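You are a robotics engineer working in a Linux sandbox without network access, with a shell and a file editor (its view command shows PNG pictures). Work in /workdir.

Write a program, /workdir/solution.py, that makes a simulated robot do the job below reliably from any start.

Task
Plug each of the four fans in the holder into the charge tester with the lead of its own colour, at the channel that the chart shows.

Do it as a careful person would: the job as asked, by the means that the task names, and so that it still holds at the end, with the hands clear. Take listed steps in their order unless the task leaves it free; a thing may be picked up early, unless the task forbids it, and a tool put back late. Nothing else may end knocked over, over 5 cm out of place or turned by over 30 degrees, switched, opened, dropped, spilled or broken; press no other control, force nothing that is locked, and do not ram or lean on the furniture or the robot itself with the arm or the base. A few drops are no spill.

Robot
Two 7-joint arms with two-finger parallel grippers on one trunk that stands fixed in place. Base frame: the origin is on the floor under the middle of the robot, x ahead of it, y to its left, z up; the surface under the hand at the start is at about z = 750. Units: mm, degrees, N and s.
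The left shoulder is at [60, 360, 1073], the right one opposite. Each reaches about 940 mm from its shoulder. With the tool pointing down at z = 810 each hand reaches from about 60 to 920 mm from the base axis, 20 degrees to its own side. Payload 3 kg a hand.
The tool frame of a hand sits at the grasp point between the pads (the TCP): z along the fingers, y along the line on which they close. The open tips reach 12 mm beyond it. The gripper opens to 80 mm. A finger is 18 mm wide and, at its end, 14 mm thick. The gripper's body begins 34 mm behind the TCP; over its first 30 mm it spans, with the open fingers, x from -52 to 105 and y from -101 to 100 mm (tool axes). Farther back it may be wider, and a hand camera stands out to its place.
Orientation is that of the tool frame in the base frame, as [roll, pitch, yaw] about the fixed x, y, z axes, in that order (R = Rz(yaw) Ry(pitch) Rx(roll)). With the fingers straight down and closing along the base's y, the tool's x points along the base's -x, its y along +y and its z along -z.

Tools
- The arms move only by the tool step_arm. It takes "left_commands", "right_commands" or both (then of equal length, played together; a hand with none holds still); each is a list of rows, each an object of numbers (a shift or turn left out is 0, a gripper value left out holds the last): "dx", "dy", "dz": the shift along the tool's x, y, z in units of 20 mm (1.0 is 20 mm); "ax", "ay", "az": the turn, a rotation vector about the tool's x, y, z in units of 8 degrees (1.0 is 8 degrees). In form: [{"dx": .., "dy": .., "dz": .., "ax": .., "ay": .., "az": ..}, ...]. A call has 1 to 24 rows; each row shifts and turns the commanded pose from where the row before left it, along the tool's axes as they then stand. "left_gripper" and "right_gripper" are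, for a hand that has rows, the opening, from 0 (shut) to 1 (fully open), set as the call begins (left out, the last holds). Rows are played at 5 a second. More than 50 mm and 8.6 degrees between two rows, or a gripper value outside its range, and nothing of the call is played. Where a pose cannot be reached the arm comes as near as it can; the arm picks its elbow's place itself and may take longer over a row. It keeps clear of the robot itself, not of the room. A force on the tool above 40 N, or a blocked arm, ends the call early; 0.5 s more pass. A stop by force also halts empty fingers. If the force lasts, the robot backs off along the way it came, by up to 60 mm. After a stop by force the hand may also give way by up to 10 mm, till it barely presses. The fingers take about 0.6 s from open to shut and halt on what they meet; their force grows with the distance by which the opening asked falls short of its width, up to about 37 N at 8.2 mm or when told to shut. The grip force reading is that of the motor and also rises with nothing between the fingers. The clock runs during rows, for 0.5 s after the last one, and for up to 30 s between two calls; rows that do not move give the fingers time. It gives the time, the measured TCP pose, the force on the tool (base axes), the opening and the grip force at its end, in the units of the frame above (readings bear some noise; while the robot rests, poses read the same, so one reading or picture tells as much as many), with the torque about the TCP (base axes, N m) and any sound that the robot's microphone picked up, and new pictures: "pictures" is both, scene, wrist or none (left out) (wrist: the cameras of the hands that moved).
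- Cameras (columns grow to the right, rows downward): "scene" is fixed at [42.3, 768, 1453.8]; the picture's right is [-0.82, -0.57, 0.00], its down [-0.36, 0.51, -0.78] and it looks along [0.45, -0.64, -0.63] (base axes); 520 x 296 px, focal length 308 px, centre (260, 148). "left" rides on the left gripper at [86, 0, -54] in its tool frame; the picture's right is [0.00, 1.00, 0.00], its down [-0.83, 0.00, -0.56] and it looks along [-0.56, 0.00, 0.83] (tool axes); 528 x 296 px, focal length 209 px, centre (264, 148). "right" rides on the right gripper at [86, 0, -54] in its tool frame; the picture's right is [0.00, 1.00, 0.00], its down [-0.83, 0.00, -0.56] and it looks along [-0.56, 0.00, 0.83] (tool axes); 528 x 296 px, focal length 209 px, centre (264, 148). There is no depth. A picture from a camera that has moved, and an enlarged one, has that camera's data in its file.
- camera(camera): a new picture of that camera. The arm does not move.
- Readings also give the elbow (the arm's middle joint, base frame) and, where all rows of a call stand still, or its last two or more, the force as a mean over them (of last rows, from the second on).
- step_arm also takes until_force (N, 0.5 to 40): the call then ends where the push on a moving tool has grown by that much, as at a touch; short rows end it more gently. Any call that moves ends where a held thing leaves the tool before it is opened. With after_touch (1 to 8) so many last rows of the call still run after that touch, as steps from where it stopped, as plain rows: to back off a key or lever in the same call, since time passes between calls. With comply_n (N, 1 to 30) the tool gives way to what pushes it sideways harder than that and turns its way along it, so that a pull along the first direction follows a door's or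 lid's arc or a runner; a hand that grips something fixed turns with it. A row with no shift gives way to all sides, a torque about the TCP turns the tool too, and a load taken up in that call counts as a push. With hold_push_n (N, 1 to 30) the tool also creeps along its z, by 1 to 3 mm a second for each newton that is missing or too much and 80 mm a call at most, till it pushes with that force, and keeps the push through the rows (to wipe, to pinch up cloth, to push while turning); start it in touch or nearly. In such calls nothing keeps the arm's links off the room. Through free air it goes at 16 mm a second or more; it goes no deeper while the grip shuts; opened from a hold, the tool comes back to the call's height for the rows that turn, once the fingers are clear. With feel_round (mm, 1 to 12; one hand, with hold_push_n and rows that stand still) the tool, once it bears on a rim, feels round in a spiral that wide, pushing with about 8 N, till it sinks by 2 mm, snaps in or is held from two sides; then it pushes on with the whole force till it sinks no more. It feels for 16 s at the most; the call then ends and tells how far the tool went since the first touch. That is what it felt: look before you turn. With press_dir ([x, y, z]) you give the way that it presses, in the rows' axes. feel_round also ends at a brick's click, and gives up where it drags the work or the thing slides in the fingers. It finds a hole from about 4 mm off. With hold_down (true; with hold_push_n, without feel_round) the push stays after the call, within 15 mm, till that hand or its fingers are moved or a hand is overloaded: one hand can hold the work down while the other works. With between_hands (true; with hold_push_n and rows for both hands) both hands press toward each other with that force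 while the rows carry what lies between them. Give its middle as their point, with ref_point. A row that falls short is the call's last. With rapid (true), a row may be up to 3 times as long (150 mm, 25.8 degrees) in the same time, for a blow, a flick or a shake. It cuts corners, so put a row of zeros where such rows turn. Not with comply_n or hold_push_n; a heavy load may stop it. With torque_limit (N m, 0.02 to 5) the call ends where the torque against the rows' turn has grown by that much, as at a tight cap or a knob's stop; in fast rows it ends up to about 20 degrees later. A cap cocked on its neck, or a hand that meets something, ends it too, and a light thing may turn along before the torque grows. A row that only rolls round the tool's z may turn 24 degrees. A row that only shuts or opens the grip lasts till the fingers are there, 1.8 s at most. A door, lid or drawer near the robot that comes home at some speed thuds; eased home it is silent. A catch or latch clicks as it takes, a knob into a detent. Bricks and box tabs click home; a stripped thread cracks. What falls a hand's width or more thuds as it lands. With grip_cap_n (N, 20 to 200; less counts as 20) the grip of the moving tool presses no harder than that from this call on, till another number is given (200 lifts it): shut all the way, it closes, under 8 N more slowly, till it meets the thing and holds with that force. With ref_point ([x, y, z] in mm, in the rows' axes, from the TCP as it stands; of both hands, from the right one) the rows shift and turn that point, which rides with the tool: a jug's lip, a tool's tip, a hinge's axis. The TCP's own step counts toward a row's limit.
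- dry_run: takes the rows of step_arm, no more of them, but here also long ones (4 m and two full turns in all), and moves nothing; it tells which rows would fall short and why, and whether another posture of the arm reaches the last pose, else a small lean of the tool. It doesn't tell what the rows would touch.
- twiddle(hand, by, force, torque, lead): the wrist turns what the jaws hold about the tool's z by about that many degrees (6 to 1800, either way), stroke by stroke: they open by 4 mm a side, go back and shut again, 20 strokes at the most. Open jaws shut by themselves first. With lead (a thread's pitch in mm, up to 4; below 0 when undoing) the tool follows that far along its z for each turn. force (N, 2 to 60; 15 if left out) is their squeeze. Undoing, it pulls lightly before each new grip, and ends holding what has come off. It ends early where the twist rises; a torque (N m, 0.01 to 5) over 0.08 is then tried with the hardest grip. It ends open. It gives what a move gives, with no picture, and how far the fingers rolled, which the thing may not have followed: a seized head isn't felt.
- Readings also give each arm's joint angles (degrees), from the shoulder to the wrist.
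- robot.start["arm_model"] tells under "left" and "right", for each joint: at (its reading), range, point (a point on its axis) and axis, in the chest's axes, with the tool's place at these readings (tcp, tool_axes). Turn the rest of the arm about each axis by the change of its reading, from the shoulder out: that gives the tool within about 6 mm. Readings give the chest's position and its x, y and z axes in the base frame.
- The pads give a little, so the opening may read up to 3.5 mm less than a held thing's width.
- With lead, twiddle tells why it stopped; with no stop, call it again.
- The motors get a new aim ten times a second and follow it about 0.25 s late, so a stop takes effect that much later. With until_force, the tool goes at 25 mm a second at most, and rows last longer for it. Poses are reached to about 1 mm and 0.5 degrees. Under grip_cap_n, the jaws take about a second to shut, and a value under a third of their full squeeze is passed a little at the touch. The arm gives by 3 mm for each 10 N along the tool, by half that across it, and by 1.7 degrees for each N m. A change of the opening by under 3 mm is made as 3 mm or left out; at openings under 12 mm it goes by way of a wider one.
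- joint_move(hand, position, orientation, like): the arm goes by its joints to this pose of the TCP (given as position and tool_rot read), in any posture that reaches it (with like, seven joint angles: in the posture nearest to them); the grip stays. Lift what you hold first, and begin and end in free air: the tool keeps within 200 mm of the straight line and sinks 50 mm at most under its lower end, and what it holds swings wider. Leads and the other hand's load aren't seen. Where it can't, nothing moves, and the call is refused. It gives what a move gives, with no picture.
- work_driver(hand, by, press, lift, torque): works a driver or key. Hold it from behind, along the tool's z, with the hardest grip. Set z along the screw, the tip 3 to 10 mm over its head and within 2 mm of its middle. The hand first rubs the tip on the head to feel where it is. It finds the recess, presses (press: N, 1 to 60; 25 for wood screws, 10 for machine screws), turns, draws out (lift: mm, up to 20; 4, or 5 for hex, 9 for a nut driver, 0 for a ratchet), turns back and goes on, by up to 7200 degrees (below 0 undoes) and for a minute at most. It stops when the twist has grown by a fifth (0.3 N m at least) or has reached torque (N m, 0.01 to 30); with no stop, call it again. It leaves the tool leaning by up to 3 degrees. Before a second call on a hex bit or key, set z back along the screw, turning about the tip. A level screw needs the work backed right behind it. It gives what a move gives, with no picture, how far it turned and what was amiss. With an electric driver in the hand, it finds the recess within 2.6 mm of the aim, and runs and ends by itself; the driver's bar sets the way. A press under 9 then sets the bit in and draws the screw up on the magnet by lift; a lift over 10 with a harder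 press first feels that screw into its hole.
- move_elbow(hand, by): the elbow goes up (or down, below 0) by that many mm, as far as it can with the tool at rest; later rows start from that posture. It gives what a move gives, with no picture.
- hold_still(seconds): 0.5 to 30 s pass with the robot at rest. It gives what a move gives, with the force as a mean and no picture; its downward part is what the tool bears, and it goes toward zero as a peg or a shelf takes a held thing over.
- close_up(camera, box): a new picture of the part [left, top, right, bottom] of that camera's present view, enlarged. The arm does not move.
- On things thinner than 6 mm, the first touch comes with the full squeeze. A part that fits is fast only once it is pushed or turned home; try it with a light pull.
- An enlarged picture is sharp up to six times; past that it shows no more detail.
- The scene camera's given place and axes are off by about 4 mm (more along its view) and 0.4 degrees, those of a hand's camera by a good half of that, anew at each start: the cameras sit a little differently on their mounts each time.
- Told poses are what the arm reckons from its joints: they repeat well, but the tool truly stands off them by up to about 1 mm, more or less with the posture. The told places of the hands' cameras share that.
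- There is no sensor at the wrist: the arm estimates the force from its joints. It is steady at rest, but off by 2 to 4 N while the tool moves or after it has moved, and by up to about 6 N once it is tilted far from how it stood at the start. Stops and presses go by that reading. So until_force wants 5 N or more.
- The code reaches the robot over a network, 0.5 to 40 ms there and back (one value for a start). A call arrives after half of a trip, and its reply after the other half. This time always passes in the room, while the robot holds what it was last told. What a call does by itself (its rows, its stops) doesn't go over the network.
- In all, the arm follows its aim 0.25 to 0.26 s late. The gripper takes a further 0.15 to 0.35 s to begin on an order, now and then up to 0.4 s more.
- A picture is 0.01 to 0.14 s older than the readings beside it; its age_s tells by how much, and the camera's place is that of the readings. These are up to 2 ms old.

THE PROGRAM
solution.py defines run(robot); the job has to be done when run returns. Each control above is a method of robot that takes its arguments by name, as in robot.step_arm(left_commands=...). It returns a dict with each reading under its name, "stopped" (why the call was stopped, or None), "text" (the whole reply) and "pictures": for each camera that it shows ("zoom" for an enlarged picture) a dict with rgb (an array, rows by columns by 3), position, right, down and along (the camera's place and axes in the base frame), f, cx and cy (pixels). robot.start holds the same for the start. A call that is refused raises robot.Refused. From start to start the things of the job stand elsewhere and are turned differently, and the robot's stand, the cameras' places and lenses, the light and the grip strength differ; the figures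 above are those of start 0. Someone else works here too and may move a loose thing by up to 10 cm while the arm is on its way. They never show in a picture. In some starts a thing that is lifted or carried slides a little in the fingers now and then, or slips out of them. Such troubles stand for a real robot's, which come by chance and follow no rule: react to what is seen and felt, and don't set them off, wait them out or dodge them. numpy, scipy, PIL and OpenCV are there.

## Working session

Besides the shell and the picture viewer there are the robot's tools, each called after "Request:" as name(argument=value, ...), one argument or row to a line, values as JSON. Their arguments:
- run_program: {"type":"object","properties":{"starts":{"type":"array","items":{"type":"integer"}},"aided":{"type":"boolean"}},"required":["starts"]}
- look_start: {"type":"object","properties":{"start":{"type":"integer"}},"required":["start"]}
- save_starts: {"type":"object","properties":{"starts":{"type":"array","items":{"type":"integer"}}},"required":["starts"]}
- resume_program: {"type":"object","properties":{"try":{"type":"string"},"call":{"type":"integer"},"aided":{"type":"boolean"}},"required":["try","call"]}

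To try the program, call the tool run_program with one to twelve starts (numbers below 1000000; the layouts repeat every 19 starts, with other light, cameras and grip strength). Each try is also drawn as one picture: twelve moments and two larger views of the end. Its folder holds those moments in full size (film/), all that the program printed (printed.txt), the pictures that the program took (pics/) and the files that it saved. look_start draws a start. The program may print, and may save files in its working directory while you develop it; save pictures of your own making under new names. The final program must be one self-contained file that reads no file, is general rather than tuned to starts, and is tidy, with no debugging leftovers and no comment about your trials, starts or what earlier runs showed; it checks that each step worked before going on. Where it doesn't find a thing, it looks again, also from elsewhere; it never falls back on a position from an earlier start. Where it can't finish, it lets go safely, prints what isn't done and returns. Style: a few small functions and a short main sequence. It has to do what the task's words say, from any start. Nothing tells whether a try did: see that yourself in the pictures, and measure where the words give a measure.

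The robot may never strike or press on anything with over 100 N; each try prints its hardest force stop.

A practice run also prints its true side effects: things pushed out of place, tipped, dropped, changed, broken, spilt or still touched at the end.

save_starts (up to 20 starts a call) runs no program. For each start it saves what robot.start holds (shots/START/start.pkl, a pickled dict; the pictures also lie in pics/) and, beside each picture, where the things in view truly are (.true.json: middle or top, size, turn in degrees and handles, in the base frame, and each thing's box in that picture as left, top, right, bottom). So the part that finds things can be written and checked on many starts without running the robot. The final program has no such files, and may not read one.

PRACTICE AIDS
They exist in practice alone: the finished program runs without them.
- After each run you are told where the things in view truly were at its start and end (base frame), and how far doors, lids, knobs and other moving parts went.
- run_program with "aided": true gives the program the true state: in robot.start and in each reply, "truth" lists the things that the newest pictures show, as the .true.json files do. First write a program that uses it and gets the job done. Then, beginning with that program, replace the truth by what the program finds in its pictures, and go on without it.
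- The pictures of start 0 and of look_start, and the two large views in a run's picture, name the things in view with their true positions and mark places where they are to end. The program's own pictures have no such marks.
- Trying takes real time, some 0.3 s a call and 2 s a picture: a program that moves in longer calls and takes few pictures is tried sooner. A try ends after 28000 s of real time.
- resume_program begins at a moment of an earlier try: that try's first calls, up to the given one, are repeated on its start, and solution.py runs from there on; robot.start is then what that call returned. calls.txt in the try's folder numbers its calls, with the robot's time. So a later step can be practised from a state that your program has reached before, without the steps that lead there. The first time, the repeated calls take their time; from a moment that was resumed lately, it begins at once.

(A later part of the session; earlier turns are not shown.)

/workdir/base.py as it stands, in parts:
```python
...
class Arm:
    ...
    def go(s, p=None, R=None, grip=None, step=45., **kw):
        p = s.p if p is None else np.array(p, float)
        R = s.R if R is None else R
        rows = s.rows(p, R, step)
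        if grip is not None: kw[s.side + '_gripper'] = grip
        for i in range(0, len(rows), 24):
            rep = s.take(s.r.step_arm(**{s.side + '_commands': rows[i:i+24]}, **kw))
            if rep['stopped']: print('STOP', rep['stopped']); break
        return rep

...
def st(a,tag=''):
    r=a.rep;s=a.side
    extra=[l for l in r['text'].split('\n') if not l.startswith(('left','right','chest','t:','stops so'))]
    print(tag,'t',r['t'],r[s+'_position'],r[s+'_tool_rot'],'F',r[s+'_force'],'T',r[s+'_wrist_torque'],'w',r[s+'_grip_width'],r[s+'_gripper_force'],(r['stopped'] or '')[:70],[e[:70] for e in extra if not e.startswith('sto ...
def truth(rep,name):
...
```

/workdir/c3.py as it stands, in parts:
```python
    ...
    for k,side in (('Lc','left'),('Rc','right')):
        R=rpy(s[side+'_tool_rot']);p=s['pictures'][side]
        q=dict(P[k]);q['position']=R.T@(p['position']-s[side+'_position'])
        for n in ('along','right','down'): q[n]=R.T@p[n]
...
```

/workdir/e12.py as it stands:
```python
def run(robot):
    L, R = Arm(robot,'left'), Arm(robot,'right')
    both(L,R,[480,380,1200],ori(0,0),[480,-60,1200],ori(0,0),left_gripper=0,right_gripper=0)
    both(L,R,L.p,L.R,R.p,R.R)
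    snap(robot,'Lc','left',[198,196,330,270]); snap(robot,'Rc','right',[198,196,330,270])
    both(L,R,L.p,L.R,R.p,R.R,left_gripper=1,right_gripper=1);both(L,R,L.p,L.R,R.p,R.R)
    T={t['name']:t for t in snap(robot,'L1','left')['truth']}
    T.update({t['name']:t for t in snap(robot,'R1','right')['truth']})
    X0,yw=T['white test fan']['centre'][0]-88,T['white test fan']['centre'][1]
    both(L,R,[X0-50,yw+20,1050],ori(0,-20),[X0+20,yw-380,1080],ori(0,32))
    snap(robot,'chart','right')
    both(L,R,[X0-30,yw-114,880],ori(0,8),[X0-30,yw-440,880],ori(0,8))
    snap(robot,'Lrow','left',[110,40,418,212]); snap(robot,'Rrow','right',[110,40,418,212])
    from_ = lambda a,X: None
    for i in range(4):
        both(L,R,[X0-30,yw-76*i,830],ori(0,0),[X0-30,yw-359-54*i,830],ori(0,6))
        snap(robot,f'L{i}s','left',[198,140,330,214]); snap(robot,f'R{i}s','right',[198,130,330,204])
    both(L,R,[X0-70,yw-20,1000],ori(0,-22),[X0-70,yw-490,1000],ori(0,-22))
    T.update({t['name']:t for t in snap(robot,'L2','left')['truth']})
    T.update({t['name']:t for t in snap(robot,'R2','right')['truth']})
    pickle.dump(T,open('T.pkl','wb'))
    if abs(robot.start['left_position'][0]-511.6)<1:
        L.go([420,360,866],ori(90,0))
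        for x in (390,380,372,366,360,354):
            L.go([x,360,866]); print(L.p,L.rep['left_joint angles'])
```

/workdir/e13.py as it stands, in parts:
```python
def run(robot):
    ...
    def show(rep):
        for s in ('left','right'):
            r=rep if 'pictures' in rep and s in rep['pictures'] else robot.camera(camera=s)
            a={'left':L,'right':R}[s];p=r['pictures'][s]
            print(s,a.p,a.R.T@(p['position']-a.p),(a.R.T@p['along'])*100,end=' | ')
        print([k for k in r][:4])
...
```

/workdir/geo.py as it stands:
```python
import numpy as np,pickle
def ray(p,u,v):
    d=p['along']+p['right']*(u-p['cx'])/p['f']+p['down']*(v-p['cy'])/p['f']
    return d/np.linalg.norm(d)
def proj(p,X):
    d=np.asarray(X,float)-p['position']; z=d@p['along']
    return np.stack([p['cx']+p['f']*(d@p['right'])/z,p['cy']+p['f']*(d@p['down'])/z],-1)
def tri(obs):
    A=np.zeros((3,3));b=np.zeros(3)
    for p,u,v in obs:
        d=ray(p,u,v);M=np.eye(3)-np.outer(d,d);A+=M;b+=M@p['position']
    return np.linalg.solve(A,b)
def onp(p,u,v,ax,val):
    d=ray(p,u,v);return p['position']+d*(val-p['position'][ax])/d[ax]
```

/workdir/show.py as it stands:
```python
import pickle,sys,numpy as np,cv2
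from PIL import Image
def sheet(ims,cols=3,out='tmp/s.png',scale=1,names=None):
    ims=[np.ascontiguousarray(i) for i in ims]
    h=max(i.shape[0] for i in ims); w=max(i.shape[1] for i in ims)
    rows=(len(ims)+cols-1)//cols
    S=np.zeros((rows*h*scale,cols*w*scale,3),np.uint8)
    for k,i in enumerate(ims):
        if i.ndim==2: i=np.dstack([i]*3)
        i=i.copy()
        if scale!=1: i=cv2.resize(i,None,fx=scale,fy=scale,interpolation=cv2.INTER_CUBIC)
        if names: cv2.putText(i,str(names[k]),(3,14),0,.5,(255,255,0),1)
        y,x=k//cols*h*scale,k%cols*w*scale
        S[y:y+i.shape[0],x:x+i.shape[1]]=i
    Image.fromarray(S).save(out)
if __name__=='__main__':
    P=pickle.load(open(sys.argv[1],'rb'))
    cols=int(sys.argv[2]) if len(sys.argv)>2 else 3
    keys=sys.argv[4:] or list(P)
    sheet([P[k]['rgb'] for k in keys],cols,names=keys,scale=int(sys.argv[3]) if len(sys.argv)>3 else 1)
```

```bash
cd /workdir; cat > c4.py <<'E'
import pickle,glob,numpy as np,cv2
from geo import *
from show import sheet
np.set_printoptions(precision=1,suppress=True,linewidth=200)
for d in sorted(glob.glob('runs/016_*'))[:1]: pass
P=pickle.load(open('runs/016_start14/P.pkl','rb'));X0,yw=510,440
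p=P['L0s']
print('plate bottom front',onp(p,264,762-592,2,750)-[X0,yw,0],'top front',onp(p,264,777-592,2,753)-[X0,yw,0],'corner',onp(p,1024-528,777-592,2,753)-[X0,yw,0],'tan foot',onp(p,960-528,793-592,2,753)-[X0,yw,0])
p=P['L3s']
print('corner',onp(p,547-528,1368-1184,2,753)-[X0,yw,0],'tan foot',onp(p,610-528,1384-1184,2,753)-[X0,yw,0])
p=P['Lrow']
print('block top front edge',onp(p,1320-1056,519-296,0,X0+5)-[X0,yw,0],'fan top edge',onp(p,1240-1056,510-296,0,X0)-[X0,yw,0])
ims=[]
for d in sorted(glob.glob('runs/016_*')):
    P=pickle.load(open(d+'/P.pkl','rb'))
    if 'chart' in P: ims.append(cv2.resize(P['chart']['rgb'][40:225,130:460][::-1,::-1],None,fx=1.6,fy=1.6,interpolation=cv2.INTER_CUBIC)); ims.append(P['Lrow']['rgb'][::-1,::-1]);ims.append(P['Rrow']['rgb'][::-1,::-1])
sheet(ims[:18],3)
E
python3 c4.py
```

```text
plate bottom front [ 10.7  -0.2 750. ] top front [ 12.2  -0.2 753. ] corner [ 12.5  49.7 753. ] tan foot [ 17.2  36.4 753. ]
corner [  12.6 -281.1  753. ] tan foot [  17.5 -268.2  753. ]
block top front edge [   5.  -115.   809.1] fan top edge [   0.  -152.   808.3]
```

View /workdir/tmp/s.png

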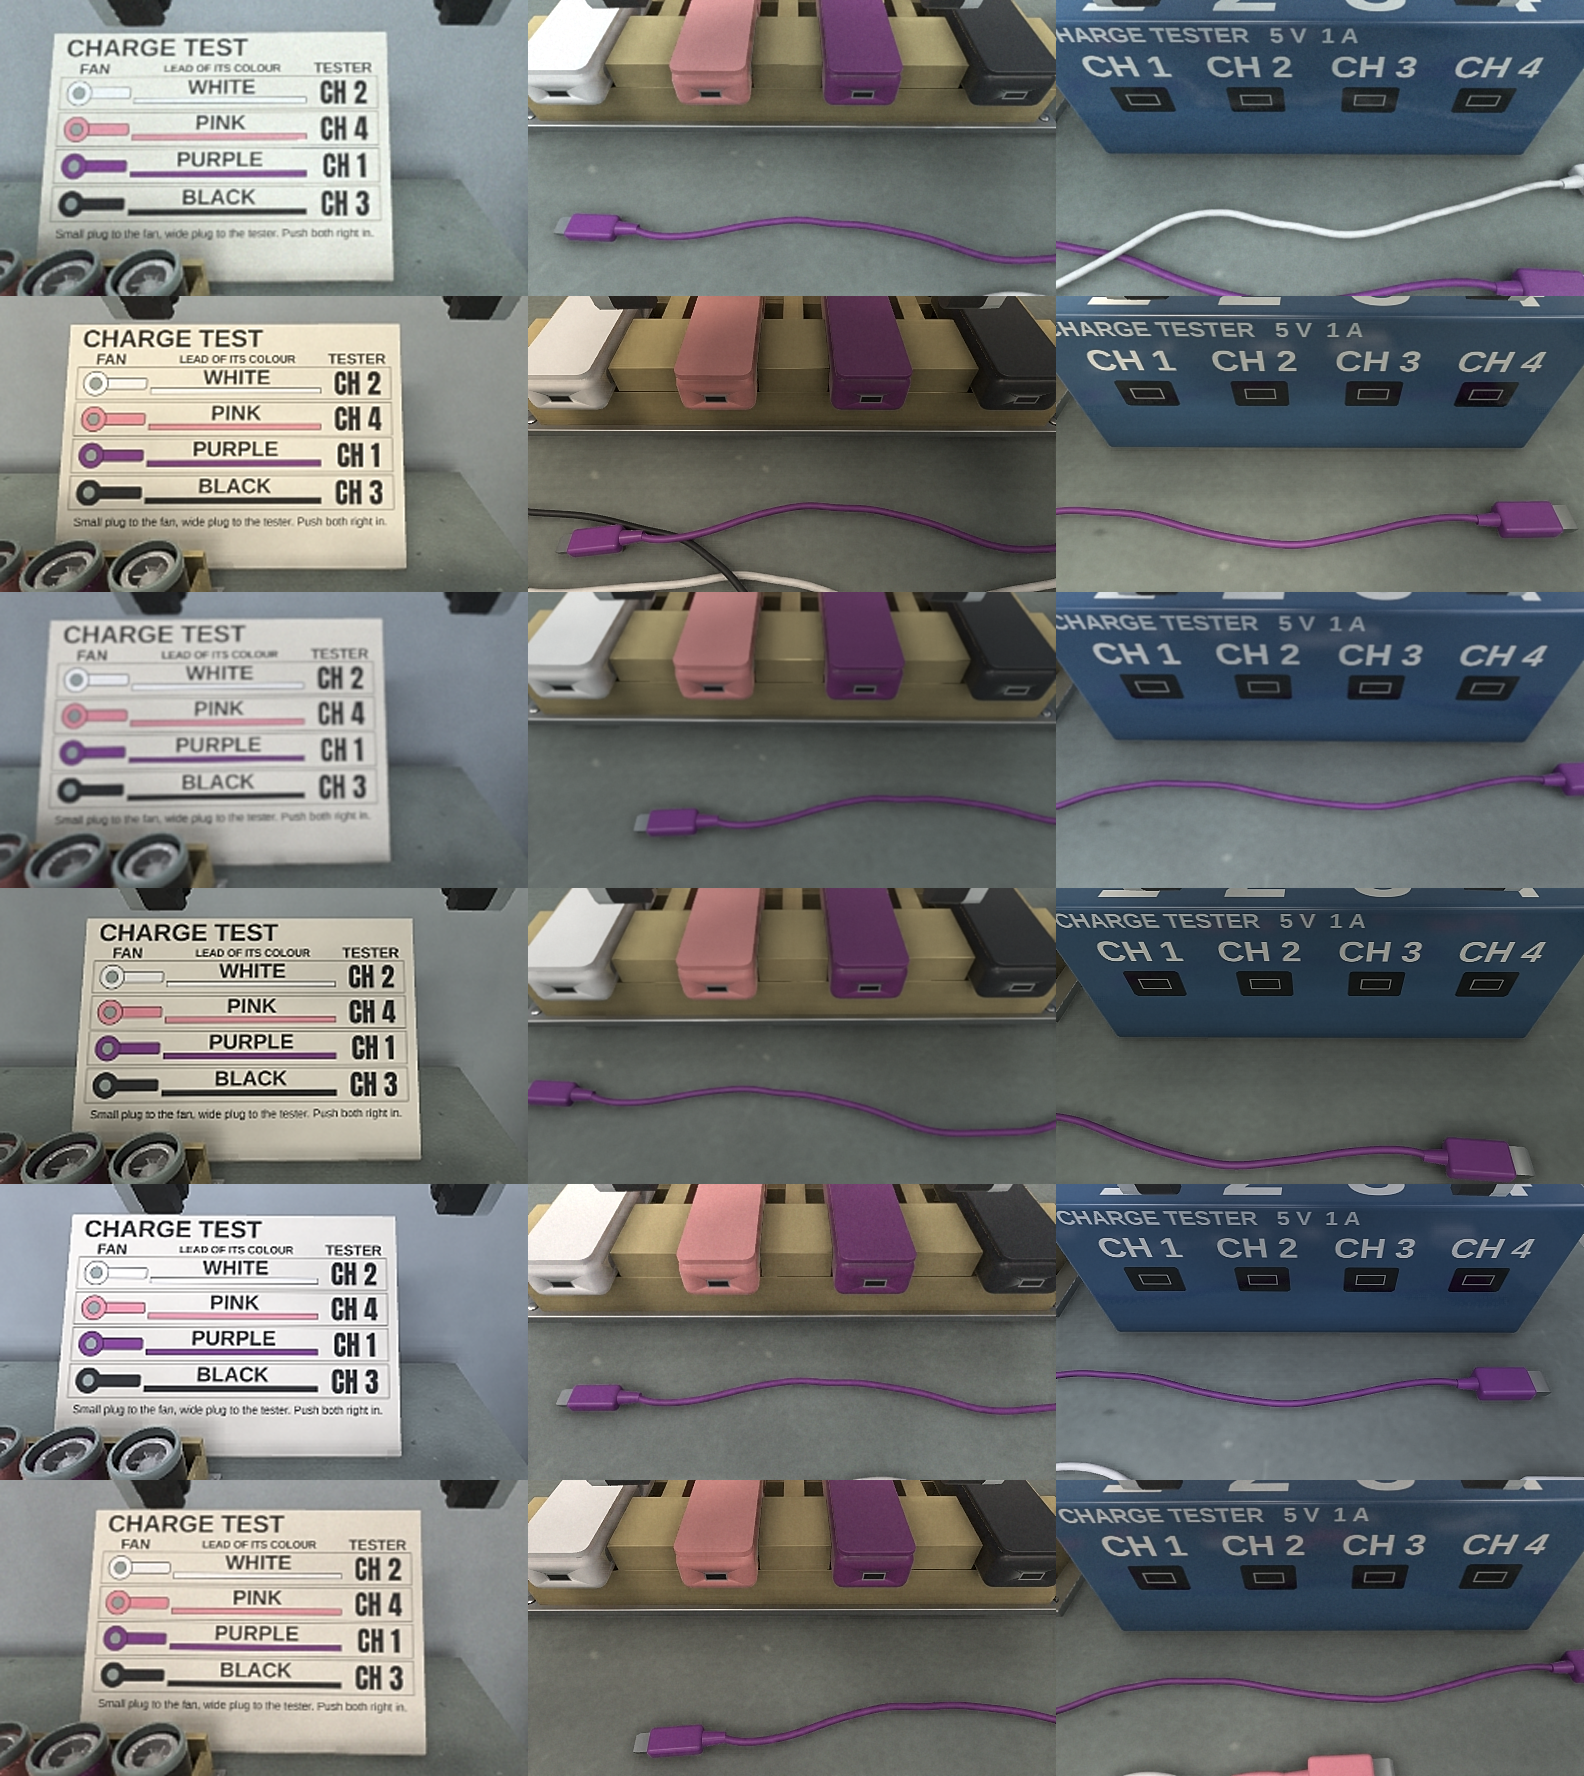

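```bash
cd /workdir; cat > main.py <<'E'
"""Plug each fan into the charge tester with the lead of its own colour, at the charted channel.

The left hand puts the small plugs into the fans, the right hand the wide plugs into the tester.
A plug is taken from the table by its sides and felt into its socket. One that the hand can't take
that way is first pinched by its ends and laid on a free spot.

Units are mm and degrees. A pose is [x, y, z, yaw, tilt]: at yaw 0 the fingers close along y with
the camera behind them, and a positive tilt points them away from the camera.
"""
from dataclasses import dataclass
from itertools import permutations, product

import cv2
import numpy as np
from scipy.spatial.transform import Rotation

TABLE = 750.0
SOCKET_HEIGHT = 46.5
LEAD_SPAN = 480.0
UP = np.array([0, 0, 1.0, 0, 0])

# Brightness, redness and blueness of each colour, as log ratios to the bare table.
TONES = {'white': (0.28, 0.05, 0.02), 'pink': (0.16, 0.47, 0.11),
         'purple': (-0.11, 0.66, 0.73), 'black': (-0.27, 0.05, 0.04)}
DIGITS = {1: '...##. .####. ...##. ...##. ...##. ...##. ...##.',
          2: '.####. ##..## ....## ...##. .##... ##.... ######',
          3: '.####. ##..## ....## ..###. ....## ##..## .####.',
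          4: '..###. .####. .#.##. ##.##. ###### ...##. ...##.'}


@dataclass(frozen=True)
class Kind:
    """The measures of one kind of plug and of the station with the four sockets for it."""
    name: str
    length: float
    width: float
    height: float
    tip: tuple        # length and width of the metal tip
    tilt: float       # lean of the hand that keeps it off the station
    port: tuple       # half width and half height of the dark patch that marks a socket
    pitch: float      # from socket to socket
    station: tuple    # half width, depth and height


SMALL = Kind('small', 24, 11.5, 7.5, (6.5, 8.3), 0, (4.6, 1.6), 76, (152, 180, 63))
WIDE = Kind('wide', 28, 16, 9, (9, 12), 6, (13.5, 8.5), 54, (118, 100, 89))


@dataclass
class Place:
    """A point with a heading: the middle of a plug's body, the mouth of a socket."""
    point: np.ndarray
    heading: float

    def at(self, ahead=0.0, left=0.0, up=0.0):
        ahead, left, up = np.broadcast_arrays(ahead, left, up)
        return self.point + np.stack([ahead, left, up], -1) @ turned('z', self.heading).T


@dataclass(eq=False)
class End:
    """One end of a lead and the socket that it belongs in."""
    colour: str
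    kind: Kind
    socket: Place
    far_socket: Place
    plugged: bool = False
    tries: int = 0


@dataclass
class Grasp:
    """A way to hold a plug: by its sides or pinched by its ends, the hand turned against it."""
    pinch: bool
    turn: float
    tilt: float


class Stuck(Exception):
    """The job can't go on."""


# ---------------------------------------------------------------- geometry

def turned(axis, angle):
    return Rotation.from_euler(axis, angle, degrees=True).as_matrix()


def wrapped(angle):
    return (angle + 180) % 360 - 180


def ramp(value, low, high):
    return np.clip((value - low) / (high - low), 0, 1)


def tool_axes(pose):
    return turned('z', pose[3]) @ turned('y', -pose[4]) @ np.diag([-1.0, 1, -1])


def pose_at(place, ahead, up, tilt, left=0.0):
    """A pose near a place, facing the way it heads."""
    return np.r_[place.at(ahead, left, up), place.heading, tilt]


def grid(middle, half_x, half_y, step):
    """Level points round a middle; rows run along x and columns along y."""
    x, y = np.meshgrid(np.arange(-half_x, half_x + step / 2, step),
                       np.arange(-half_y, half_y + step / 2, step), indexing='ij')
    return middle + np.stack([x, y, 0 * x], -1)


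def peak(score):
    return np.unravel_index(np.argmax(score), score.shape)


# ---------------------------------------------------------------- the hands

class Hand:
    """One arm with its gripper and camera."""

    def __init__(self, robot, side):
        self.robot, self.side = robot, side
        self.outward = 1 if side == 'left' else -1
        self.shoulder = np.array([60, 360 * self.outward, 1073.0])
        self.mount = np.array([85.6, 0, -53.7])
        self.pose = np.zeros(5)
        self.read(robot.start)

    def read(self, reply):
        self.reply = reply
        self.width = reply[self.side + '_grip_width']
        self.axes = Rotation.from_euler('xyz', reply[self.side + '_tool_rot'], degrees=True).as_matrix()
        yaw = np.degrees(np.arctan2(-self.axes[0, 1], self.axes[1, 1]))
        tilt = np.degrees(np.arctan2(-self.axes[2, 0], -self.axes[2, 2]))
        self.pose = np.r_[reply[self.side + '_position'], self.pose[3] + wrapped(yaw - self.pose[3]), tilt]

    def play(self, rows, opening=None, **options):
        """Plays rows; false if they were stopped."""
        if opening is not None:
            options[self.side + '_gripper'] = opening / 80
        for first in range(0, len(rows), 24):
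            self.read(self.robot.step_arm(**{self.side + '_commands': rows[first:first + 24]}, **options))
            if self.reply['stopped']:
                return False
        return True

    def move(self, goal, step=35.0, **options):
        """Goes straight to a pose and settles there; false if it didn't get there."""
        way = goal - self.pose
        count = int(max(np.linalg.norm(way[:3]) / step, np.linalg.norm(way[3:]) / 6)) + 1
        rows, point, axes = [], self.pose[:3], self.axes
        for pose in np.linspace(self.pose, goal, count + 1)[1:]:
            shift = axes.T @ (pose[:3] - point) / 20
            point, before, axes = pose[:3], axes, tool_axes(pose)
            turn = Rotation.from_matrix(before.T @ axes).as_rotvec(degrees=True) / 8
            rows.append(dict(zip(('dx', 'dy', 'dz', 'ax', 'ay', 'az'), map(float, [*shift, *turn]))))
        return self.play(rows + [{}] * 2, **options) and np.abs(goal - self.pose).max() < 6

    def align(self, goal, **options):
        """Goes to a pose and takes out what it was missed by."""
        return self.move(goal, **options) and (np.abs(goal - self.pose).max() < 0.4 or self.move(goal))

    def grip(self, opening):
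        self.play([{}] * 7, opening)
        return self.width

    def reaches(self, pose):
        """Whether the arm gets to a pose without folding up, stretching out or winding its wrist up."""
        axis = tool_axes(pose)[:, 2]
        way = pose[:3] - 207 * axis - self.shoulder
        span = np.hypot(way @ axis, np.linalg.norm(np.cross(way, axis)) - 88)
        roll = self.outward * (pose[3] - np.degrees(np.arctan2(way[1], way[0])))
        return 222 < span < 700 and -200 < roll < 112

    def look(self, box=None):
        """A picture of the whole view or of a part of it, from the calibrated place of the camera."""
        if box is None:
            picture = self.robot.camera(camera=self.side)['pictures'][self.side]
        else:
            picture = self.robot.close_up(camera=self.side, box=[int(v) for v in box])['pictures']['zoom']
        self.lens = picture if box is None else self.lens
        return dict(picture, position=self.pose[:3] + self.axes @ self.mount, rgb=picture['rgb'].astype(np.float32))

    def look_at(self, point, zoom):
        x, y, z = self.axes.T @ (point - self.pose[:3]) - self.mount
        depth = 0.827 * z - 0.562 * x
        middle = np.array([264, 148]) + 209 * np.array([y, -0.827 * x - 0.562 * z]) / depth
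        half = np.array([264, 148]) / zoom
        middle = np.clip(middle, half, np.array([528, 296]) - half)
        return self.look([*(middle - half), *(middle + half)])

    def calibrate(self):
        """Finds where the camera sits from where it sees the dark pads of the shut fingers."""
        self.grip(0)
        picture = self.look([198, 196, 330, 270])
        y, z = np.arange(-16, 16, 0.05), np.arange(6, -14, -0.05)
        face = np.stack(np.broadcast_arrays(9.0, y, z[:, None]), -1)
        grey = sample(picture, self.pose[:3] + face @ self.axes.T).mean(-1)
        across, middle = grey[:120].mean(0), len(y) // 2
        level = (across[middle] + np.percentile(across, 85)) / 2
        left, right = middle - np.argmax(across[middle::-1] > level), middle + np.argmax(across[middle:] > level)
        step = np.argmax(grey[:, np.r_[left + 10:left + 20, right - 20:right - 10]].mean(1) > level)
        seen = np.array([9, (y[left] + y[right]) / 2, z[step]])
        mount = np.array([9, 0, -4.85]) - (seen - self.mount) * 16.6 / max(y[right] - y[left], 1)
        if np.linalg.norm(mount - self.mount) < 12:
            self.mount = mount
        self.grip(80)
    lens = None


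# ---------------------------------------------------------------- pictures

def project(picture, points):
    way = points - picture['position']
    scale = picture['f'] / np.maximum(way @ picture['along'], 1)
    return picture['cx'] + scale * (way @ picture['right']) - 0.5, picture['cy'] + scale * (way @ picture['down']) - 0.5


def sample(picture, points):
    """The colours in which a picture shows a two-dimensional array of points."""
    u, v = project(picture, points)
    return cv2.remap(picture['rgb'], u.astype(np.float32), v.astype(np.float32), cv2.INTER_LINEAR,
                     borderMode=cv2.BORDER_REPLICATE)


def shows(picture, points):
    u, v = project(picture, points)
    rows, columns = picture['rgb'].shape[:2]
    return (u >= 0) & (u <= columns - 1) & (v >= 0) & (v <= rows - 1)


def middling(rgb):
    return np.median(rgb.reshape(-1, 3), 0)


def tone(rgb, reference):
    red, green, blue = np.moveaxis(np.log((rgb + 4) / (reference + 4)), -1, 0)
    return np.stack([(red + green + blue) / 6, red - green, blue - green], -1)


def shares(tones):
    """For each colour, how surely (0 to 1) each of some tones is of that colour."""
    known = np.array(list(TONES.values()))
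    sizes = np.linalg.norm(known, axis=1)
    parts = tones @ (known.T / sizes)
    kept = (parts >= parts.max(-1, keepdims=True)) & (parts > 0.8 * np.linalg.norm(tones, axis=-1, keepdims=True))
    return dict(zip(TONES, np.moveaxis(kept * ramp(parts / sizes, 0.25, 0.65), -1, 0).astype(np.float32)))


def name_colours(tones, colours):
    """The order of some colours that fits some tones best."""
    return min(permutations(colours), key=lambda order: np.square(tones - [TONES[c] for c in order]).sum())


def table_tones(rgb, shown, blur):
    """The tones of a top view against the bare table nearby, which takes out light and shade."""
    def bare(limit):
        return shown & (np.linalg.norm(tone(rgb, reference) * (2, 3, 3), axis=-1) < limit)

    reference = middling(rgb[shown])
    reference = middling(rgb[bare(0.5)])
    for limit in (0.3, 0.15):
        weight = np.dstack([bare(limit)] * 3).astype(np.float32)
        total = cv2.GaussianBlur(np.dstack([rgb * weight, weight[..., 0]]), (0, 0), blur)
        reference = (total[..., :3] + 0.01 * reference) / (total[..., 3:] + 0.01)
    return tone(rgb, reference)


def opened(mask, rows, columns):
    return cv2.morphologyEx(mask.astype(np.uint8), cv2.MORPH_OPEN, np.ones((rows, columns), np.uint8))


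def blobs(mask):
    """The connected parts of a mask, the largest first."""
    _, labels, stats, _ = cv2.connectedComponentsWithStats(mask.astype(np.uint8))
    return [labels == 1 + i for i in np.argsort(-stats[1:, cv2.CC_STAT_AREA])[:12]]


class TopView:
    """A level patch of the scene as seen in pictures from one place; later pictures count first."""

    def __init__(self, pictures, middle, half_x, half_y, step):
        self.points, self.step, self.camera = grid(middle, half_x, half_y, step), step, pictures[0]['position']
        tones = np.zeros(self.points.shape)
        self.shown = np.zeros(self.points.shape[:2], bool)
        for picture in pictures:
            shown = shows(picture, self.points)
            if shown.any():
                tones[shown] = table_tones(sample(picture, self.points), shown, 14 / step)[shown]
                self.shown |= shown
        self.shares = shares(tones)
        self.covered = np.linalg.norm(tones, axis=-1) > 0.13

    def value(self, image, points):
        """What an image of this view holds at some points."""
        row, column = np.moveaxis((np.atleast_2d(points) - self.points[0, 0])[..., :2] / self.step, -1, 0)
        return cv2.remap(image.astype(np.float32), np.atleast_2d(column).astype(np.float32),
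                         np.atleast_2d(row).astype(np.float32), cv2.INTER_LINEAR)

    def others(self, colour):
        """How surely a lead of another colour lies at each point."""
        return sum(share for name, share in self.shares.items() if name != colour)


# ---------------------------------------------------------------- the stations and the chart

def spot_station(hand, kind):
    """Roughly the middle of the front of the blue tester, or of the fans, or None."""
    points = grid(np.array([650, hand.pose[1], TABLE + kind.station[2]]), 330, 400, 2)
    picture = hand.look()
    tones = tone(sample(picture, points), middling(picture['rgb']))
    if kind is WIDE:
        masks = [(tones[..., 1] < -0.2) & (tones[..., 2] > 0.2)]
    else:
        masks = [(shares(tones)[colour] > 0.5) & (tones[..., 1] < 0.85) for colour in ('pink', 'purple')]
    fronts = []
    for mask in masks:
        found = blobs(opened(mask & shows(picture, points), 12, 12))
        if not found:
            return None
        inside = points[found[0]]
        fronts.append(inside[inside[:, 0] < inside[:, 0].min() + 30].mean(0))
    return np.r_[np.mean(fronts, 0)[:2], TABLE + SOCKET_HEIGHT]


def socket_score(picture, points, heading, kind, gap):
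    """How much darker the inside of a socket's outline would be than its outside, at each point."""
    def level(left, up):
        offsets = Place(np.zeros(3), heading).at(0, left, up)
        return np.mean([np.log(sample(picture, points + offset)[..., 2] + 4) for offset in offsets], 0)

    (width, height), along = kind.port, np.linspace(-0.8, 0.8, 5)
    steps = []
    for sign in (-1, 1):
        steps.append(level(sign * (width + gap), height * along) - level(sign * (width - gap), height * along))
        steps.append(level(width * along, sign * (height + gap)) - level(width * along, sign * (height - gap)))
    return (np.mean(steps, 0) + np.min(steps, 0)) / 2


def find_row(picture, middle, kind):
    """The four evenly spaced sockets near a point, from left to right."""
    points = grid(middle, 80, 220, 1)
    score = cv2.dilate(np.maximum(socket_score(picture, points, 0, kind, 1.4), 0), np.ones((3, 3)))
    lefts, best = kind.pitch * np.array([1.5, 0.5, -0.5, -1.5]), None
    for heading in np.arange(-30, 31):
        shifts = np.round(Place(np.zeros(3), heading).at(0, lefts)[:, :2]).astype(int)
        total = sum(np.sqrt(np.roll(score, -shift, (0, 1))) for shift in shifts)
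        if best is None or total.max() > best[0]:
            best = total.max(), Place(points[peak(total)], heading)
    return [Place(point, best[1].heading) for point in best[1].at(0, lefts)]


def measure_socket(hand, socket, kind):
    """Puts a socket's place right by a close look at it; false if it isn't there."""
    hand.move(pose_at(socket, -30, 60, 0))
    points = grid(socket.point, 8, 8, 0.2)
    score = socket_score(hand.look_at(socket.point, 4), points, socket.heading, kind, 0.5)
    if score.max() > 0.15:
        socket.point = points[score > 0.9 * score.max()].mean(0)
    return score.max() > 0.15


def find_sockets(hand, kind):
    """The sockets of a station from left to right, and the tones of what is above them."""
    for x, y in ((480, 0), (560, 0), (480, 200), (480, -200), (420, 0)):
        hand.move(np.array([x, y + 115 + 215 * hand.outward, 1200, 0, 0]))
        middle = spot_station(hand, kind)
        if middle is None:
            continue
        hand.move(np.r_[middle + (-45, 0, 105), 0, 10])
        picture = hand.look_at(middle, 1.3)
        sockets = find_row(picture, middle, kind)
        if all(measure_socket(hand, socket, kind) for socket in sockets):
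            across = sockets[0].point - sockets[-1].point
            for socket in sockets:
                socket.heading = np.degrees(np.arctan2(-across[0], across[1]))
            table = middling(sample(picture, grid(np.r_[middle[0] - 60, middle[1], TABLE], 30, 100, 2)))
            tops = [middling(sample(picture, grid(socket.at(15, 0, 16), 6, 8, 1))) for socket in sockets]
            return sockets, tone(np.array(tops), table)
    raise Stuck(f'the sockets for the {kind.name} plugs were not found')


def digit_scores(ink):
    """How like each digit the last character in a patch of ink is."""
    glyphs = [glyph for glyph in blobs(ink) if glyph.any(1).sum() > 0.4 * len(ink) and glyph.sum() > 3 * len(ink) / 2]
    if len(glyphs) < 2:
        return None
    rows, columns = np.nonzero(max(glyphs, key=lambda glyph: np.nonzero(glyph)[1].mean()))
    half, middle = 0.26 * np.ptp(rows), (columns.min() + columns.max()) / 2
    patch = ink[rows.min():rows.max() + 1, max(round(middle - half), 0):round(middle + half) + 1]
    seen = cv2.resize(patch.astype(np.float32), (6, 7), interpolation=cv2.INTER_AREA).ravel()
    return {digit: np.corrcoef(seen, [c == '#' for c in art.replace(' ', '')])[0, 1] for digit, art in DIGITS.items()}


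def read_chart(picture):
    """The channel of each colour: the number at the end of its bar. White gets the one left over."""
    rgb = cv2.resize(picture['rgb'][::-1, ::-1], None, fx=2, fy=2)
    paper = cv2.morphologyEx(rgb, cv2.MORPH_CLOSE, np.ones((35, 35), np.uint8))
    darkness = 1 - rgb[..., 1] / (paper[..., 1] + 1)
    bars = [bar for bar in blobs(opened(darkness > 0.22, 5, 60)) if bar.any(0).sum() > max(160, 6 * bar.any(1).sum())]
    bars = [bar for bar in bars if paper[bar].mean() > 0.8 * np.percentile(paper, 80)][:3]
    if len(bars) < 3:
        return None
    tones = np.array([tone(middling(rgb[bar]), middling(paper[bar])) for bar in bars]) + TONES['white']
    colours = name_colours(tones, ('pink', 'purple', 'black')) + ('white',)
    length, scores = min(bar.any(0).sum() for bar in bars), []
    for bar in bars:
        right = np.nonzero(bar.any(0))[0].max()
        row = np.nonzero(bar[:, right - 20:])[0].mean()
        patch = darkness[max(int(row - 0.16 * length), 0):int(row + 0.06 * length), right + 4:right + int(0.42 * length)]
        scores.append(digit_scores(patch > 0.55 * patch.max()) if patch.size else None)
    if None in scores:
        return None
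    channels = max(permutations(DIGITS), key=lambda order: sum(score[d] for score, d in zip(scores, order)))
    if all(score[d] == max(score.values()) > 0.4 for score, d in zip(scores, channels)):
        return dict(zip(colours, channels))


def find_chart(hand, socket):
    """Looks for the chart behind the tester until it reads clearly."""
    for left, up, zoom in ((-20, 290, 1.6), (40, 320, 1.4), (-120, 320, 1.4), (160, 320, 1.4), (0, 380, 1.2)):
        hand.move(pose_at(socket, 20, up, 30, left))
        channels = read_chart(hand.look_at(socket.at(305, left, 95), zoom))
        if channels:
            return channels
    raise Stuck('the chart could not be read')


# ---------------------------------------------------------------- plugs on the table

def plug_pattern(kind, heading, lean, step):
    """Weights that sum a colour's share to about 1 on a plug of it and to little anywhere else."""
    points = grid(np.zeros(3), 36, 36, step)

    def outside(back, front, width, height):
        gaps = []
        for up in (-height / 2, 0, height / 2):
            ahead, left, _ = np.moveaxis((points - up * lean) @ turned('z', heading), -1, 0)
            gaps.append(np.maximum(np.maximum(back - ahead, ahead - front), abs(left) - width / 2))
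        return np.min(gaps, 0)

    half, tip = kind.length / 2, kind.length / 2 + kind.tip[0]
    body = outside(-half, half, kind.width, kind.height - 2)
    band = ramp(body, 0, 1) * ramp(body, 4, 3) * (outside(-40, 0, 7, 5) > 0) * (outside(0, tip, kind.tip[1], 4) > 0.5)
    tail, beyond = ramp(outside(-half - 16, -half - 2, 4, 0), 0.5, -0.5), outside(tip + 3, tip + 11, 6, 0) < 0
    parts = ((0.8, ramp(body, 0, -1)), (-0.8, band), (0.2, tail), (-0.2, beyond))
    return sum(weight * part / part.sum() for weight, part in parts).astype(np.float32)


def fit_plug(view, colour, kind, near, headings, reach):
    """The score and place of the plug that fits a view best within reach of a point."""
    near = np.r_[near[:2], view.points[0, 0, 2]]
    lean = np.r_[(near - view.camera)[:2] / (view.camera - near)[2], 0]
    share = view.value(view.shares[colour], grid(near, 36 + reach, 36 + reach, view.step))
    scores = np.array([cv2.matchTemplate(share, plug_pattern(kind, heading, lean, view.step), cv2.TM_CCORR)
                       for heading in headings])
    best, row, column = peak(scores)
    return scores.max(), Place(grid(near, reach, reach, view.step)[row, column], headings[best])


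def find_plug(view, end, allowed):
    """Where the plug of an end lies in the allowed part of a view, or None."""
    thick = cv2.blur(view.shares[end.colour], (9, 9)) * allowed
    fits = []
    for blob in blobs(thick > 0.6)[:5]:
        near = view.points[blob].mean(0)
        both = {kind: fit_plug(view, end.colour, kind, near, np.arange(-180, 180, 10), 8) for kind in (SMALL, WIDE)}
        if both[end.kind][0] == max(score for score, _ in both.values()) > 0.5:
            fits.append(both[end.kind])
    if fits:
        plug = max(fits, key=lambda fit: fit[0])[1]
        return fit_plug(view, end.colour, end.kind, plug.point, plug.heading + np.arange(-8, 9, 2), 3)[1]


# ---------------------------------------------------------------- choosing a grasp

def opening_for(kind, grasp):
    return kind.length + kind.tip[0] + 12 if grasp.pinch else kind.width + 8


def grasp_pose(plug, kind, grasp):
    """The pose at which the fingertips stand on the table beside a plug."""
    pose = np.array([0, 0, 0, plug.heading + grasp.turn, grasp.tilt], float)
    axes = tool_axes(pose)
    if grasp.pinch:
        tips = plug.at(kind.tip[0] / 2) - 2 * np.sign(grasp.tilt) * axes[:, 0]
    else:
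        tips = plug.at(-0.07 * kind.length)
    pose[:3] = np.r_[tips[:2], TABLE + 9 * abs(axes[2, 0])] - 12 * axes[:, 2]
    return pose


def home_pose(end, grasp):
    """The pose at which a plug that was taken from the table is right in its socket."""
    home = Place(end.socket.at(-end.kind.length / 2), end.socket.heading)
    return grasp_pose(home, end.kind, grasp) + (SOCKET_HEIGHT - end.kind.height / 2) * UP


def underside(opening):
    """Points on the underside of the hand, in the tool's axes."""
    def sheet(x, y, z):
        return [(a, b, z) for a in np.linspace(*x, 5) for b in np.linspace(*y, int(np.ptp(y) / 8) + 2)]

    half = opening / 2
    fingers = [sheet((-9, 9), (side * half, side * (half + thick)), z)
               for side in (-1, 1) for thick, z in ((14, 12), (16, -6), (21, -15), (26, -25))]
    body = sheet((-18, 18), (-100, 100), -35) + sheet((-30, 30), (-100, 100), -70)
    return np.array(sum(fingers, body + sheet((-52, -18), (-17, 17), -45) + sheet((18, 100), (-45, 45), -49)))


class Room:
    """A survey of the table before one station: what lies on it and how high things stand."""

    def __init__(self, hand, ends, left=0.0):
        self.hand, self.ends = hand, ends
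        front = station_front(ends, SMALL if hand.side == 'left' else WIDE)
        park(hand, front, left)
        pictures = [hand.look(), hand.look([132, 0, 396, 148]), hand.look([132, 100, 396, 248])]
        middle = np.r_[front.at(-130, left + 50 * hand.outward)[:2], TABLE + 4]
        self.view = TopView(pictures, middle, 220, 340, 1)
        self.heights = np.zeros(self.view.shown.shape)
        for kind in (SMALL, WIDE):
            half, depth, height = kind.station
            self.raise_box(self.heights, station_front(ends, kind), -4, depth, half + 4, height)
        self.floor = self.heights == 0
        self.add_bulky_things()

    def raise_box(self, heights, place, back, front, half, height):
        ahead, left, _ = np.moveaxis((self.view.points - place.point) @ turned('z', place.heading), -1, 0)
        np.maximum(heights, height * ((ahead > back) & (ahead < front) & (abs(left) < half)), out=heights)

    def add_bulky_things(self):
        """Counts whatever is broad and stands on the table, away from the stations, as in the way."""
        table = blobs(opened(self.view.shown & ~self.view.covered, 9, 9))[:1]
        outline = np.zeros(self.heights.shape, np.uint8)
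        for part in table:
            cv2.fillConvexPoly(outline, cv2.convexHull(cv2.findNonZero(part.astype(np.uint8))), 1)
        apart = cv2.erode(self.floor.astype(np.uint8), np.ones((61, 61), np.uint8))
        self.heights = np.maximum(self.heights, 60.0 * opened(self.view.covered & outline & apart, 27, 27))
        self.table = outline & (self.heights == 0)

    def with_plugs(self, ends):
        """The heights of things when some ends are in their sockets."""
        heights = self.heights.copy()
        for end in ends:
            self.raise_box(heights, end.socket, -end.kind.length - 20, 0, end.kind.width / 2 + 4, SOCKET_HEIGHT + 5)
        return heights.astype(np.float32)

    def admits(self, pose, opening, heights):
        """Whether the hand can come down to a pose."""
        if not (self.hand.reaches(pose) and self.hand.reaches(pose + HOVER * UP)):
            return False
        points = pose[:3] + underside(opening) @ tool_axes(pose).T
        below = self.view.value(heights, points)[0]
        return not np.any((below > 0) & (points[:, 2] < TABLE + below + 2))

    def clutter(self, plug, end, grasp):
        """How much of other leads lies on a plug or where the fingers go, in square cm."""
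        kind, half = end.kind, opening_for(end.kind, grasp) / 2 + 14
        ahead, left = (half, 9) if grasp.pinch else (11, half)
        points = plug.at(*np.mgrid[-ahead:ahead, -left:left])
        return self.view.value(self.view.others(end.colour), points).sum() / 100

    def grasps(self, plug, end, heights, pinch):
        """The possible grasps of one sort on a plug, the handiest first."""
        if pinch:
            ways = [(turn, tilt) for tilt in (-15, 15, -25, 25, -35) for turn in (-90, 90, -270, 270)]
        else:
            ways = [(turn, tilt if turn == 0 else -tilt) for tilt in (end.kind.tilt, 15, 25) for turn in (0, -180, 180)]
        for turn, tilt in ways:
            grasp = Grasp(pinch, turn, tilt)
            if self.admits(grasp_pose(plug, end.kind, grasp), opening_for(end.kind, grasp), heights) and \
                    (pinch or self.hand.reaches(home_pose(end, grasp) - np.array([60, 0, -25, 0, 0]))):
                yield grasp

    def free_spot(self, plug, end):
        """A clear place near a plug from which it can be taken by its sides, or None."""
        view, heights = self.view, self.with_plugs(e for e in self.ends if e is not end)
        busy = np.maximum(view.others(end.colour), 1 - self.table).astype(np.float32)
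        cost = 4000 * cv2.blur(busy, (36, 44)) + 1000 * cv2.GaussianBlur(busy, (0, 0), 22)
        cost += np.linalg.norm(view.points - plug.point, axis=-1) + 0.5 * np.linalg.norm(view.points - end.socket.point, axis=-1)
        cost[np.linalg.norm(view.points - end.far_socket.point, axis=-1) > LEAD_SPAN] = np.inf
        points, cost = view.points[::5, ::5].reshape(-1, 3), cost[::5, ::5].ravel()
        heading = end.socket.heading + np.clip(wrapped(plug.heading - end.socket.heading), -95, 95)
        for index in np.argsort(cost)[:1500]:
            spot = Place(points[index], heading)
            if all(next(self.grasps(Place(spot.point + (slip, 0, 0), heading), end, heights, False), None)
                   for slip in (10, -8)):
                return spot


HOVER = 100.0


def station_front(ends, kind):
    sockets = [end.socket for end in ends if end.kind is kind]
    return Place(np.mean([socket.point for socket in sockets], 0), sockets[0].heading)


def park(hand, front, left=0.0):
    """Lifts the open hand to where it is out of the way and overlooks the table before a station."""
    if hand.pose[2] < TABLE + 100:
        hand.move(hand.pose + (TABLE + 100 - hand.pose[2]) * UP)
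    hand.move(pose_at(front, -70, 205, -28, left + 50 * hand.outward), opening=80)


# ---------------------------------------------------------------- handling a plug

def touch_down(hand, pose):
    """Lowers the hand till it touches, at about a pose, and eases off; false if it met something higher."""
    if not (hand.move(pose + 45 * UP) and hand.align(pose + 11 * UP, step=5, until_force=10)):
        return False
    hand.move(pose - 2 * UP, step=0.8, until_force=5)
    hand.move(hand.pose + 1 * UP)
    return hand.pose[2] < pose[2] + 7.5


def holds(hand, kind, grasp):
    if grasp.pinch:
        return kind.length - 3.5 < hand.width < kind.length + kind.tip[0] + 2
    return kind.width - 2.2 < hand.width < kind.width + 1


def pick(hand, end, plug, grasp):
    """Takes a last close look at a plug and grips it; gives its place, or None."""
    kind = end.kind
    if not hand.move(grasp_pose(plug, kind, grasp) + HOVER * UP, opening=opening_for(kind, grasp)):
        return None
    view = TopView([hand.look_at(plug.point, 2.5)], np.r_[plug.point[:2], TABLE + kind.height / 2], 50, 50, 0.4)
    score, plug = fit_plug(view, end.colour, kind, plug.point, plug.heading + np.arange(-12, 13, 1.5), 10)
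    if score > 0.5 and touch_down(hand, grasp_pose(plug, kind, grasp)):
        hand.grip(0)
        if holds(hand, kind, grasp):
            return plug
        hand.grip(opening_for(kind, grasp))
    return None


def lay(hand, room, end, spot, grasp):
    """Carries the plug in the hand to a spot and lets go of it there."""
    for tilt in (grasp.tilt, grasp.tilt / 2, 0):
        pose = grasp_pose(spot, end.kind, Grasp(grasp.pinch, grasp.turn, tilt))
        if hand.reaches(pose + 45 * UP):
            break
    hand.move(np.r_[hand.pose[:2], max(hand.pose[2], pose[2] + 45), hand.pose[3:]], step=15)
    hand.move(np.r_[pose[:2], hand.pose[2], pose[3:]], step=15)
    touch_down(hand, pose)
    hand.grip(opening_for(end.kind, grasp))


def insert(hand, end, plug, grasp):
    """Carries the plug in the hand to its socket and pushes it in; true if it snapped home."""
    kind, inward = end.kind, np.r_[turned('z', end.socket.heading)[:, 0], 0, 0]
    home = home_pose(end, grasp) + (hand.pose[2] - grasp_pose(plug, kind, grasp)[2]) * UP
    if not (hand.move(hand.pose + 65 * UP, step=15) and hand.move(home - 50 * inward + 22 * UP, step=20)
            and hand.move(home - 30 * inward, step=10)):
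        return False
    for spiral in (4, 7):
        if not holds(hand, kind, grasp):
            return False
        hand.align(home - (kind.tip[0] + 3.5) * inward, step=4, until_force=12)
        hand.play([{}] * 3, hold_push_n=24, feel_round=spiral, press_dir=(hand.axes.T @ inward[:3]).tolist())
        if 'snap' in hand.reply['text']:
            return True
        hand.move(hand.pose - 20 * inward, step=5)
    return False


def next_move(room, ends):
    """The loose end that is best handled next, with its plug and the grasp for it, or None."""
    now, options = room.with_plugs(end for end in room.ends if end.plugged), []
    for rank, end in enumerate(ends):
        plug = find_plug(room.view, end, room.floor)
        if plug is None:
            continue
        later = room.with_plugs(ends[:rank] + [e for e in room.ends if e.plugged])
        threatened = not any(next(room.grasps(plug, end, later, pinch), None) for pinch in (False, True))
        for pinch in (False, True):
            grasp = next(room.grasps(plug, end, now, pinch), None)
            if grasp:
                clutter = room.clutter(plug, end, grasp)
                cost = rank - 3 * threatened + 0.7 * pinch + (4 if pinch else 8) * clutter + 0.5 * end.tries
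                options.append((cost, end, plug, grasp))
    return min(options, key=lambda option: option[0])[1:] if options else None


def plug_in(hand, kind, ends):
    """Plugs in the loose ends of one kind, those nearest the other station first."""
    mine = sorted((end for end in ends if end.kind is kind), key=lambda end: end.socket.point[1] * hand.outward)
    for _ in range(24):
        loose = [end for end in mine if not end.plugged]
        if not loose:
            break
        for left in (0, -120, 120):
            room = Room(hand, ends, left)
            move = next_move(room, loose)
            if move:
                break
        else:
            break
        end, plug, grasp = move
        end.tries += 1
        plug = pick(hand, end, plug, grasp)
        if plug is None:
            continue
        if not grasp.pinch and insert(hand, end, plug, grasp):
            end.plugged = True
            hand.grip(opening_for(kind, grasp))
        else:
            lay(hand, room, end, room.free_spot(plug, end) or plug, grasp)
    park(hand, station_front(ends, kind))


def plan_ends(left, right):
    """Finds the sockets and reads the chart; gives the eight ends of the four leads."""
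    fans, tones = find_sockets(left, SMALL)
    channels, _ = find_sockets(right, WIDE)
    chart = find_chart(right, channels[0])
    ends = []
    for colour, fan in zip(name_colours(tones, TONES), fans):
        channel = channels[chart[colour] - 1]
        ends += [End(colour, SMALL, fan, channel), End(colour, WIDE, channel, fan)]
    return ends


def run(robot):
    left, right = Hand(robot, 'left'), Hand(robot, 'right')
    left.calibrate()
    right.calibrate()
    ends = plan_ends(left, right)
    park(right, station_front(ends, WIDE))
    plug_in(left, SMALL, ends)
    plug_in(right, WIDE, ends)
    for end in ends:
        if not end.plugged:
            print(f'Not done: the {end.kind.name} {end.colour} plug is not in its socket.')
E
cat > t1.py <<'E'
import pickle,glob,time,numpy as np,cv2
import main as M
from show import sheet
np.set_printoptions(precision=1,suppress=True,linewidth=200)
def fl(p): return dict(p,rgb=p['rgb'].astype(np.float32))
class H: pass
for d in sorted(glob.glob('runs/016_*')):
    P=pickle.load(open(d+'/P.pkl','rb'))
    if 'chart' not in P: continue
    T=pickle.load(open(d+'/T.pkl','rb'));X0=T['white test fan']['centre'][0]-88;yw=T['white test fan']['centre'][1]
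    c=fl(P['chart']);c['rgb']=cv2.resize(c['rgb'][40:225,110:440],None,fx=1.6,fy=1.6,interpolation=cv2.INTER_CUBIC)
    print(d,M.read_chart(c))
    for k,kind,y in (('L',M.SMALL,yw-114),('R',M.WIDE,yw-440)):
        h=H();h.pose=np.r_[P[k+'1']['position'],0,0];h.look=lambda:fl(P[k+'1'])
        t=time.time();m=M.spot_station(h,kind);row=M.find_row(fl(P[k+'row']),m,kind)
        print('  ',m-[X0,y,0],np.mean([r.point for r in row],0)-[X0,y,0],row[0].heading,round(time.time()-t,1))
E
python3 t1.py
```

```text
runs/016_start0 {'black': 3, 'purple': 1, 'pink': 4, 'white': 2}
   [ 15.3   6.3 796.5] [  0.3   3.3 796.5] 0 0.2
   [ 20.7   3.  796.5] [ -3.3   2.  796.5] 0 0.2
runs/016_start14 {'purple': 1, 'black': 3, 'pink': 4, 'white': 2}
   [ 11.    2.4 796.5] [ -3.   -0.6 796.5] 0 0.2
   [ 22.2  -5.5 796.5] [ -0.8  -1.5 796.5] -1 0.2
runs/016_start15 {'black': 3, 'purple': 1, 'pink': 4, 'white': 2}
   [ 14.3   7.8 796.5] [  0.3   0.8 796.5] -1 0.2
   [ 24.   13.9 796.5] [  1.   -1.1 796.5] -1 0.2
runs/016_start18 {'pink': 4, 'black': 3, 'purple': 1, 'white': 2}
   [ 11.5   6.9 796.5] [ -2.5  -0.1 796.5] 0 0.2
   [ 14.9  14.5 796.5] [ -0.1  -1.5 796.5] -1 0.2
runs/016_start5 {'black': 3, 'pink': 4, 'purple': 1, 'white': 2}
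   [ 10.4   2.  796.5] [ -1.6  -3.  796.5] 0 0.2
   [ 16.8  20.9 796.5] [ -1.2   1.9 796.5] -1 0.2
runs/016_start8 {'purple': 1, 'black': 3, 'pink': 4, 'white': 2}
   [ 15.2   3.5 796.5] [  1.2  -1.5 796.5] 0 0.2
   [ 20.2  15.7 796.5] [ -1.8  -2.3 796.5] 0 0.2
runs/016_start9 {'black': 3, 'purple': 1, 'pink': 4, 'white': 2}
   [ 12.3   2.9 796.5] [ -3.7  -1.1 796.5] 0 0.2
   [ 18.2  -3.1 796.5] [  0.2  -1.1 796.5] -1 0.2
```

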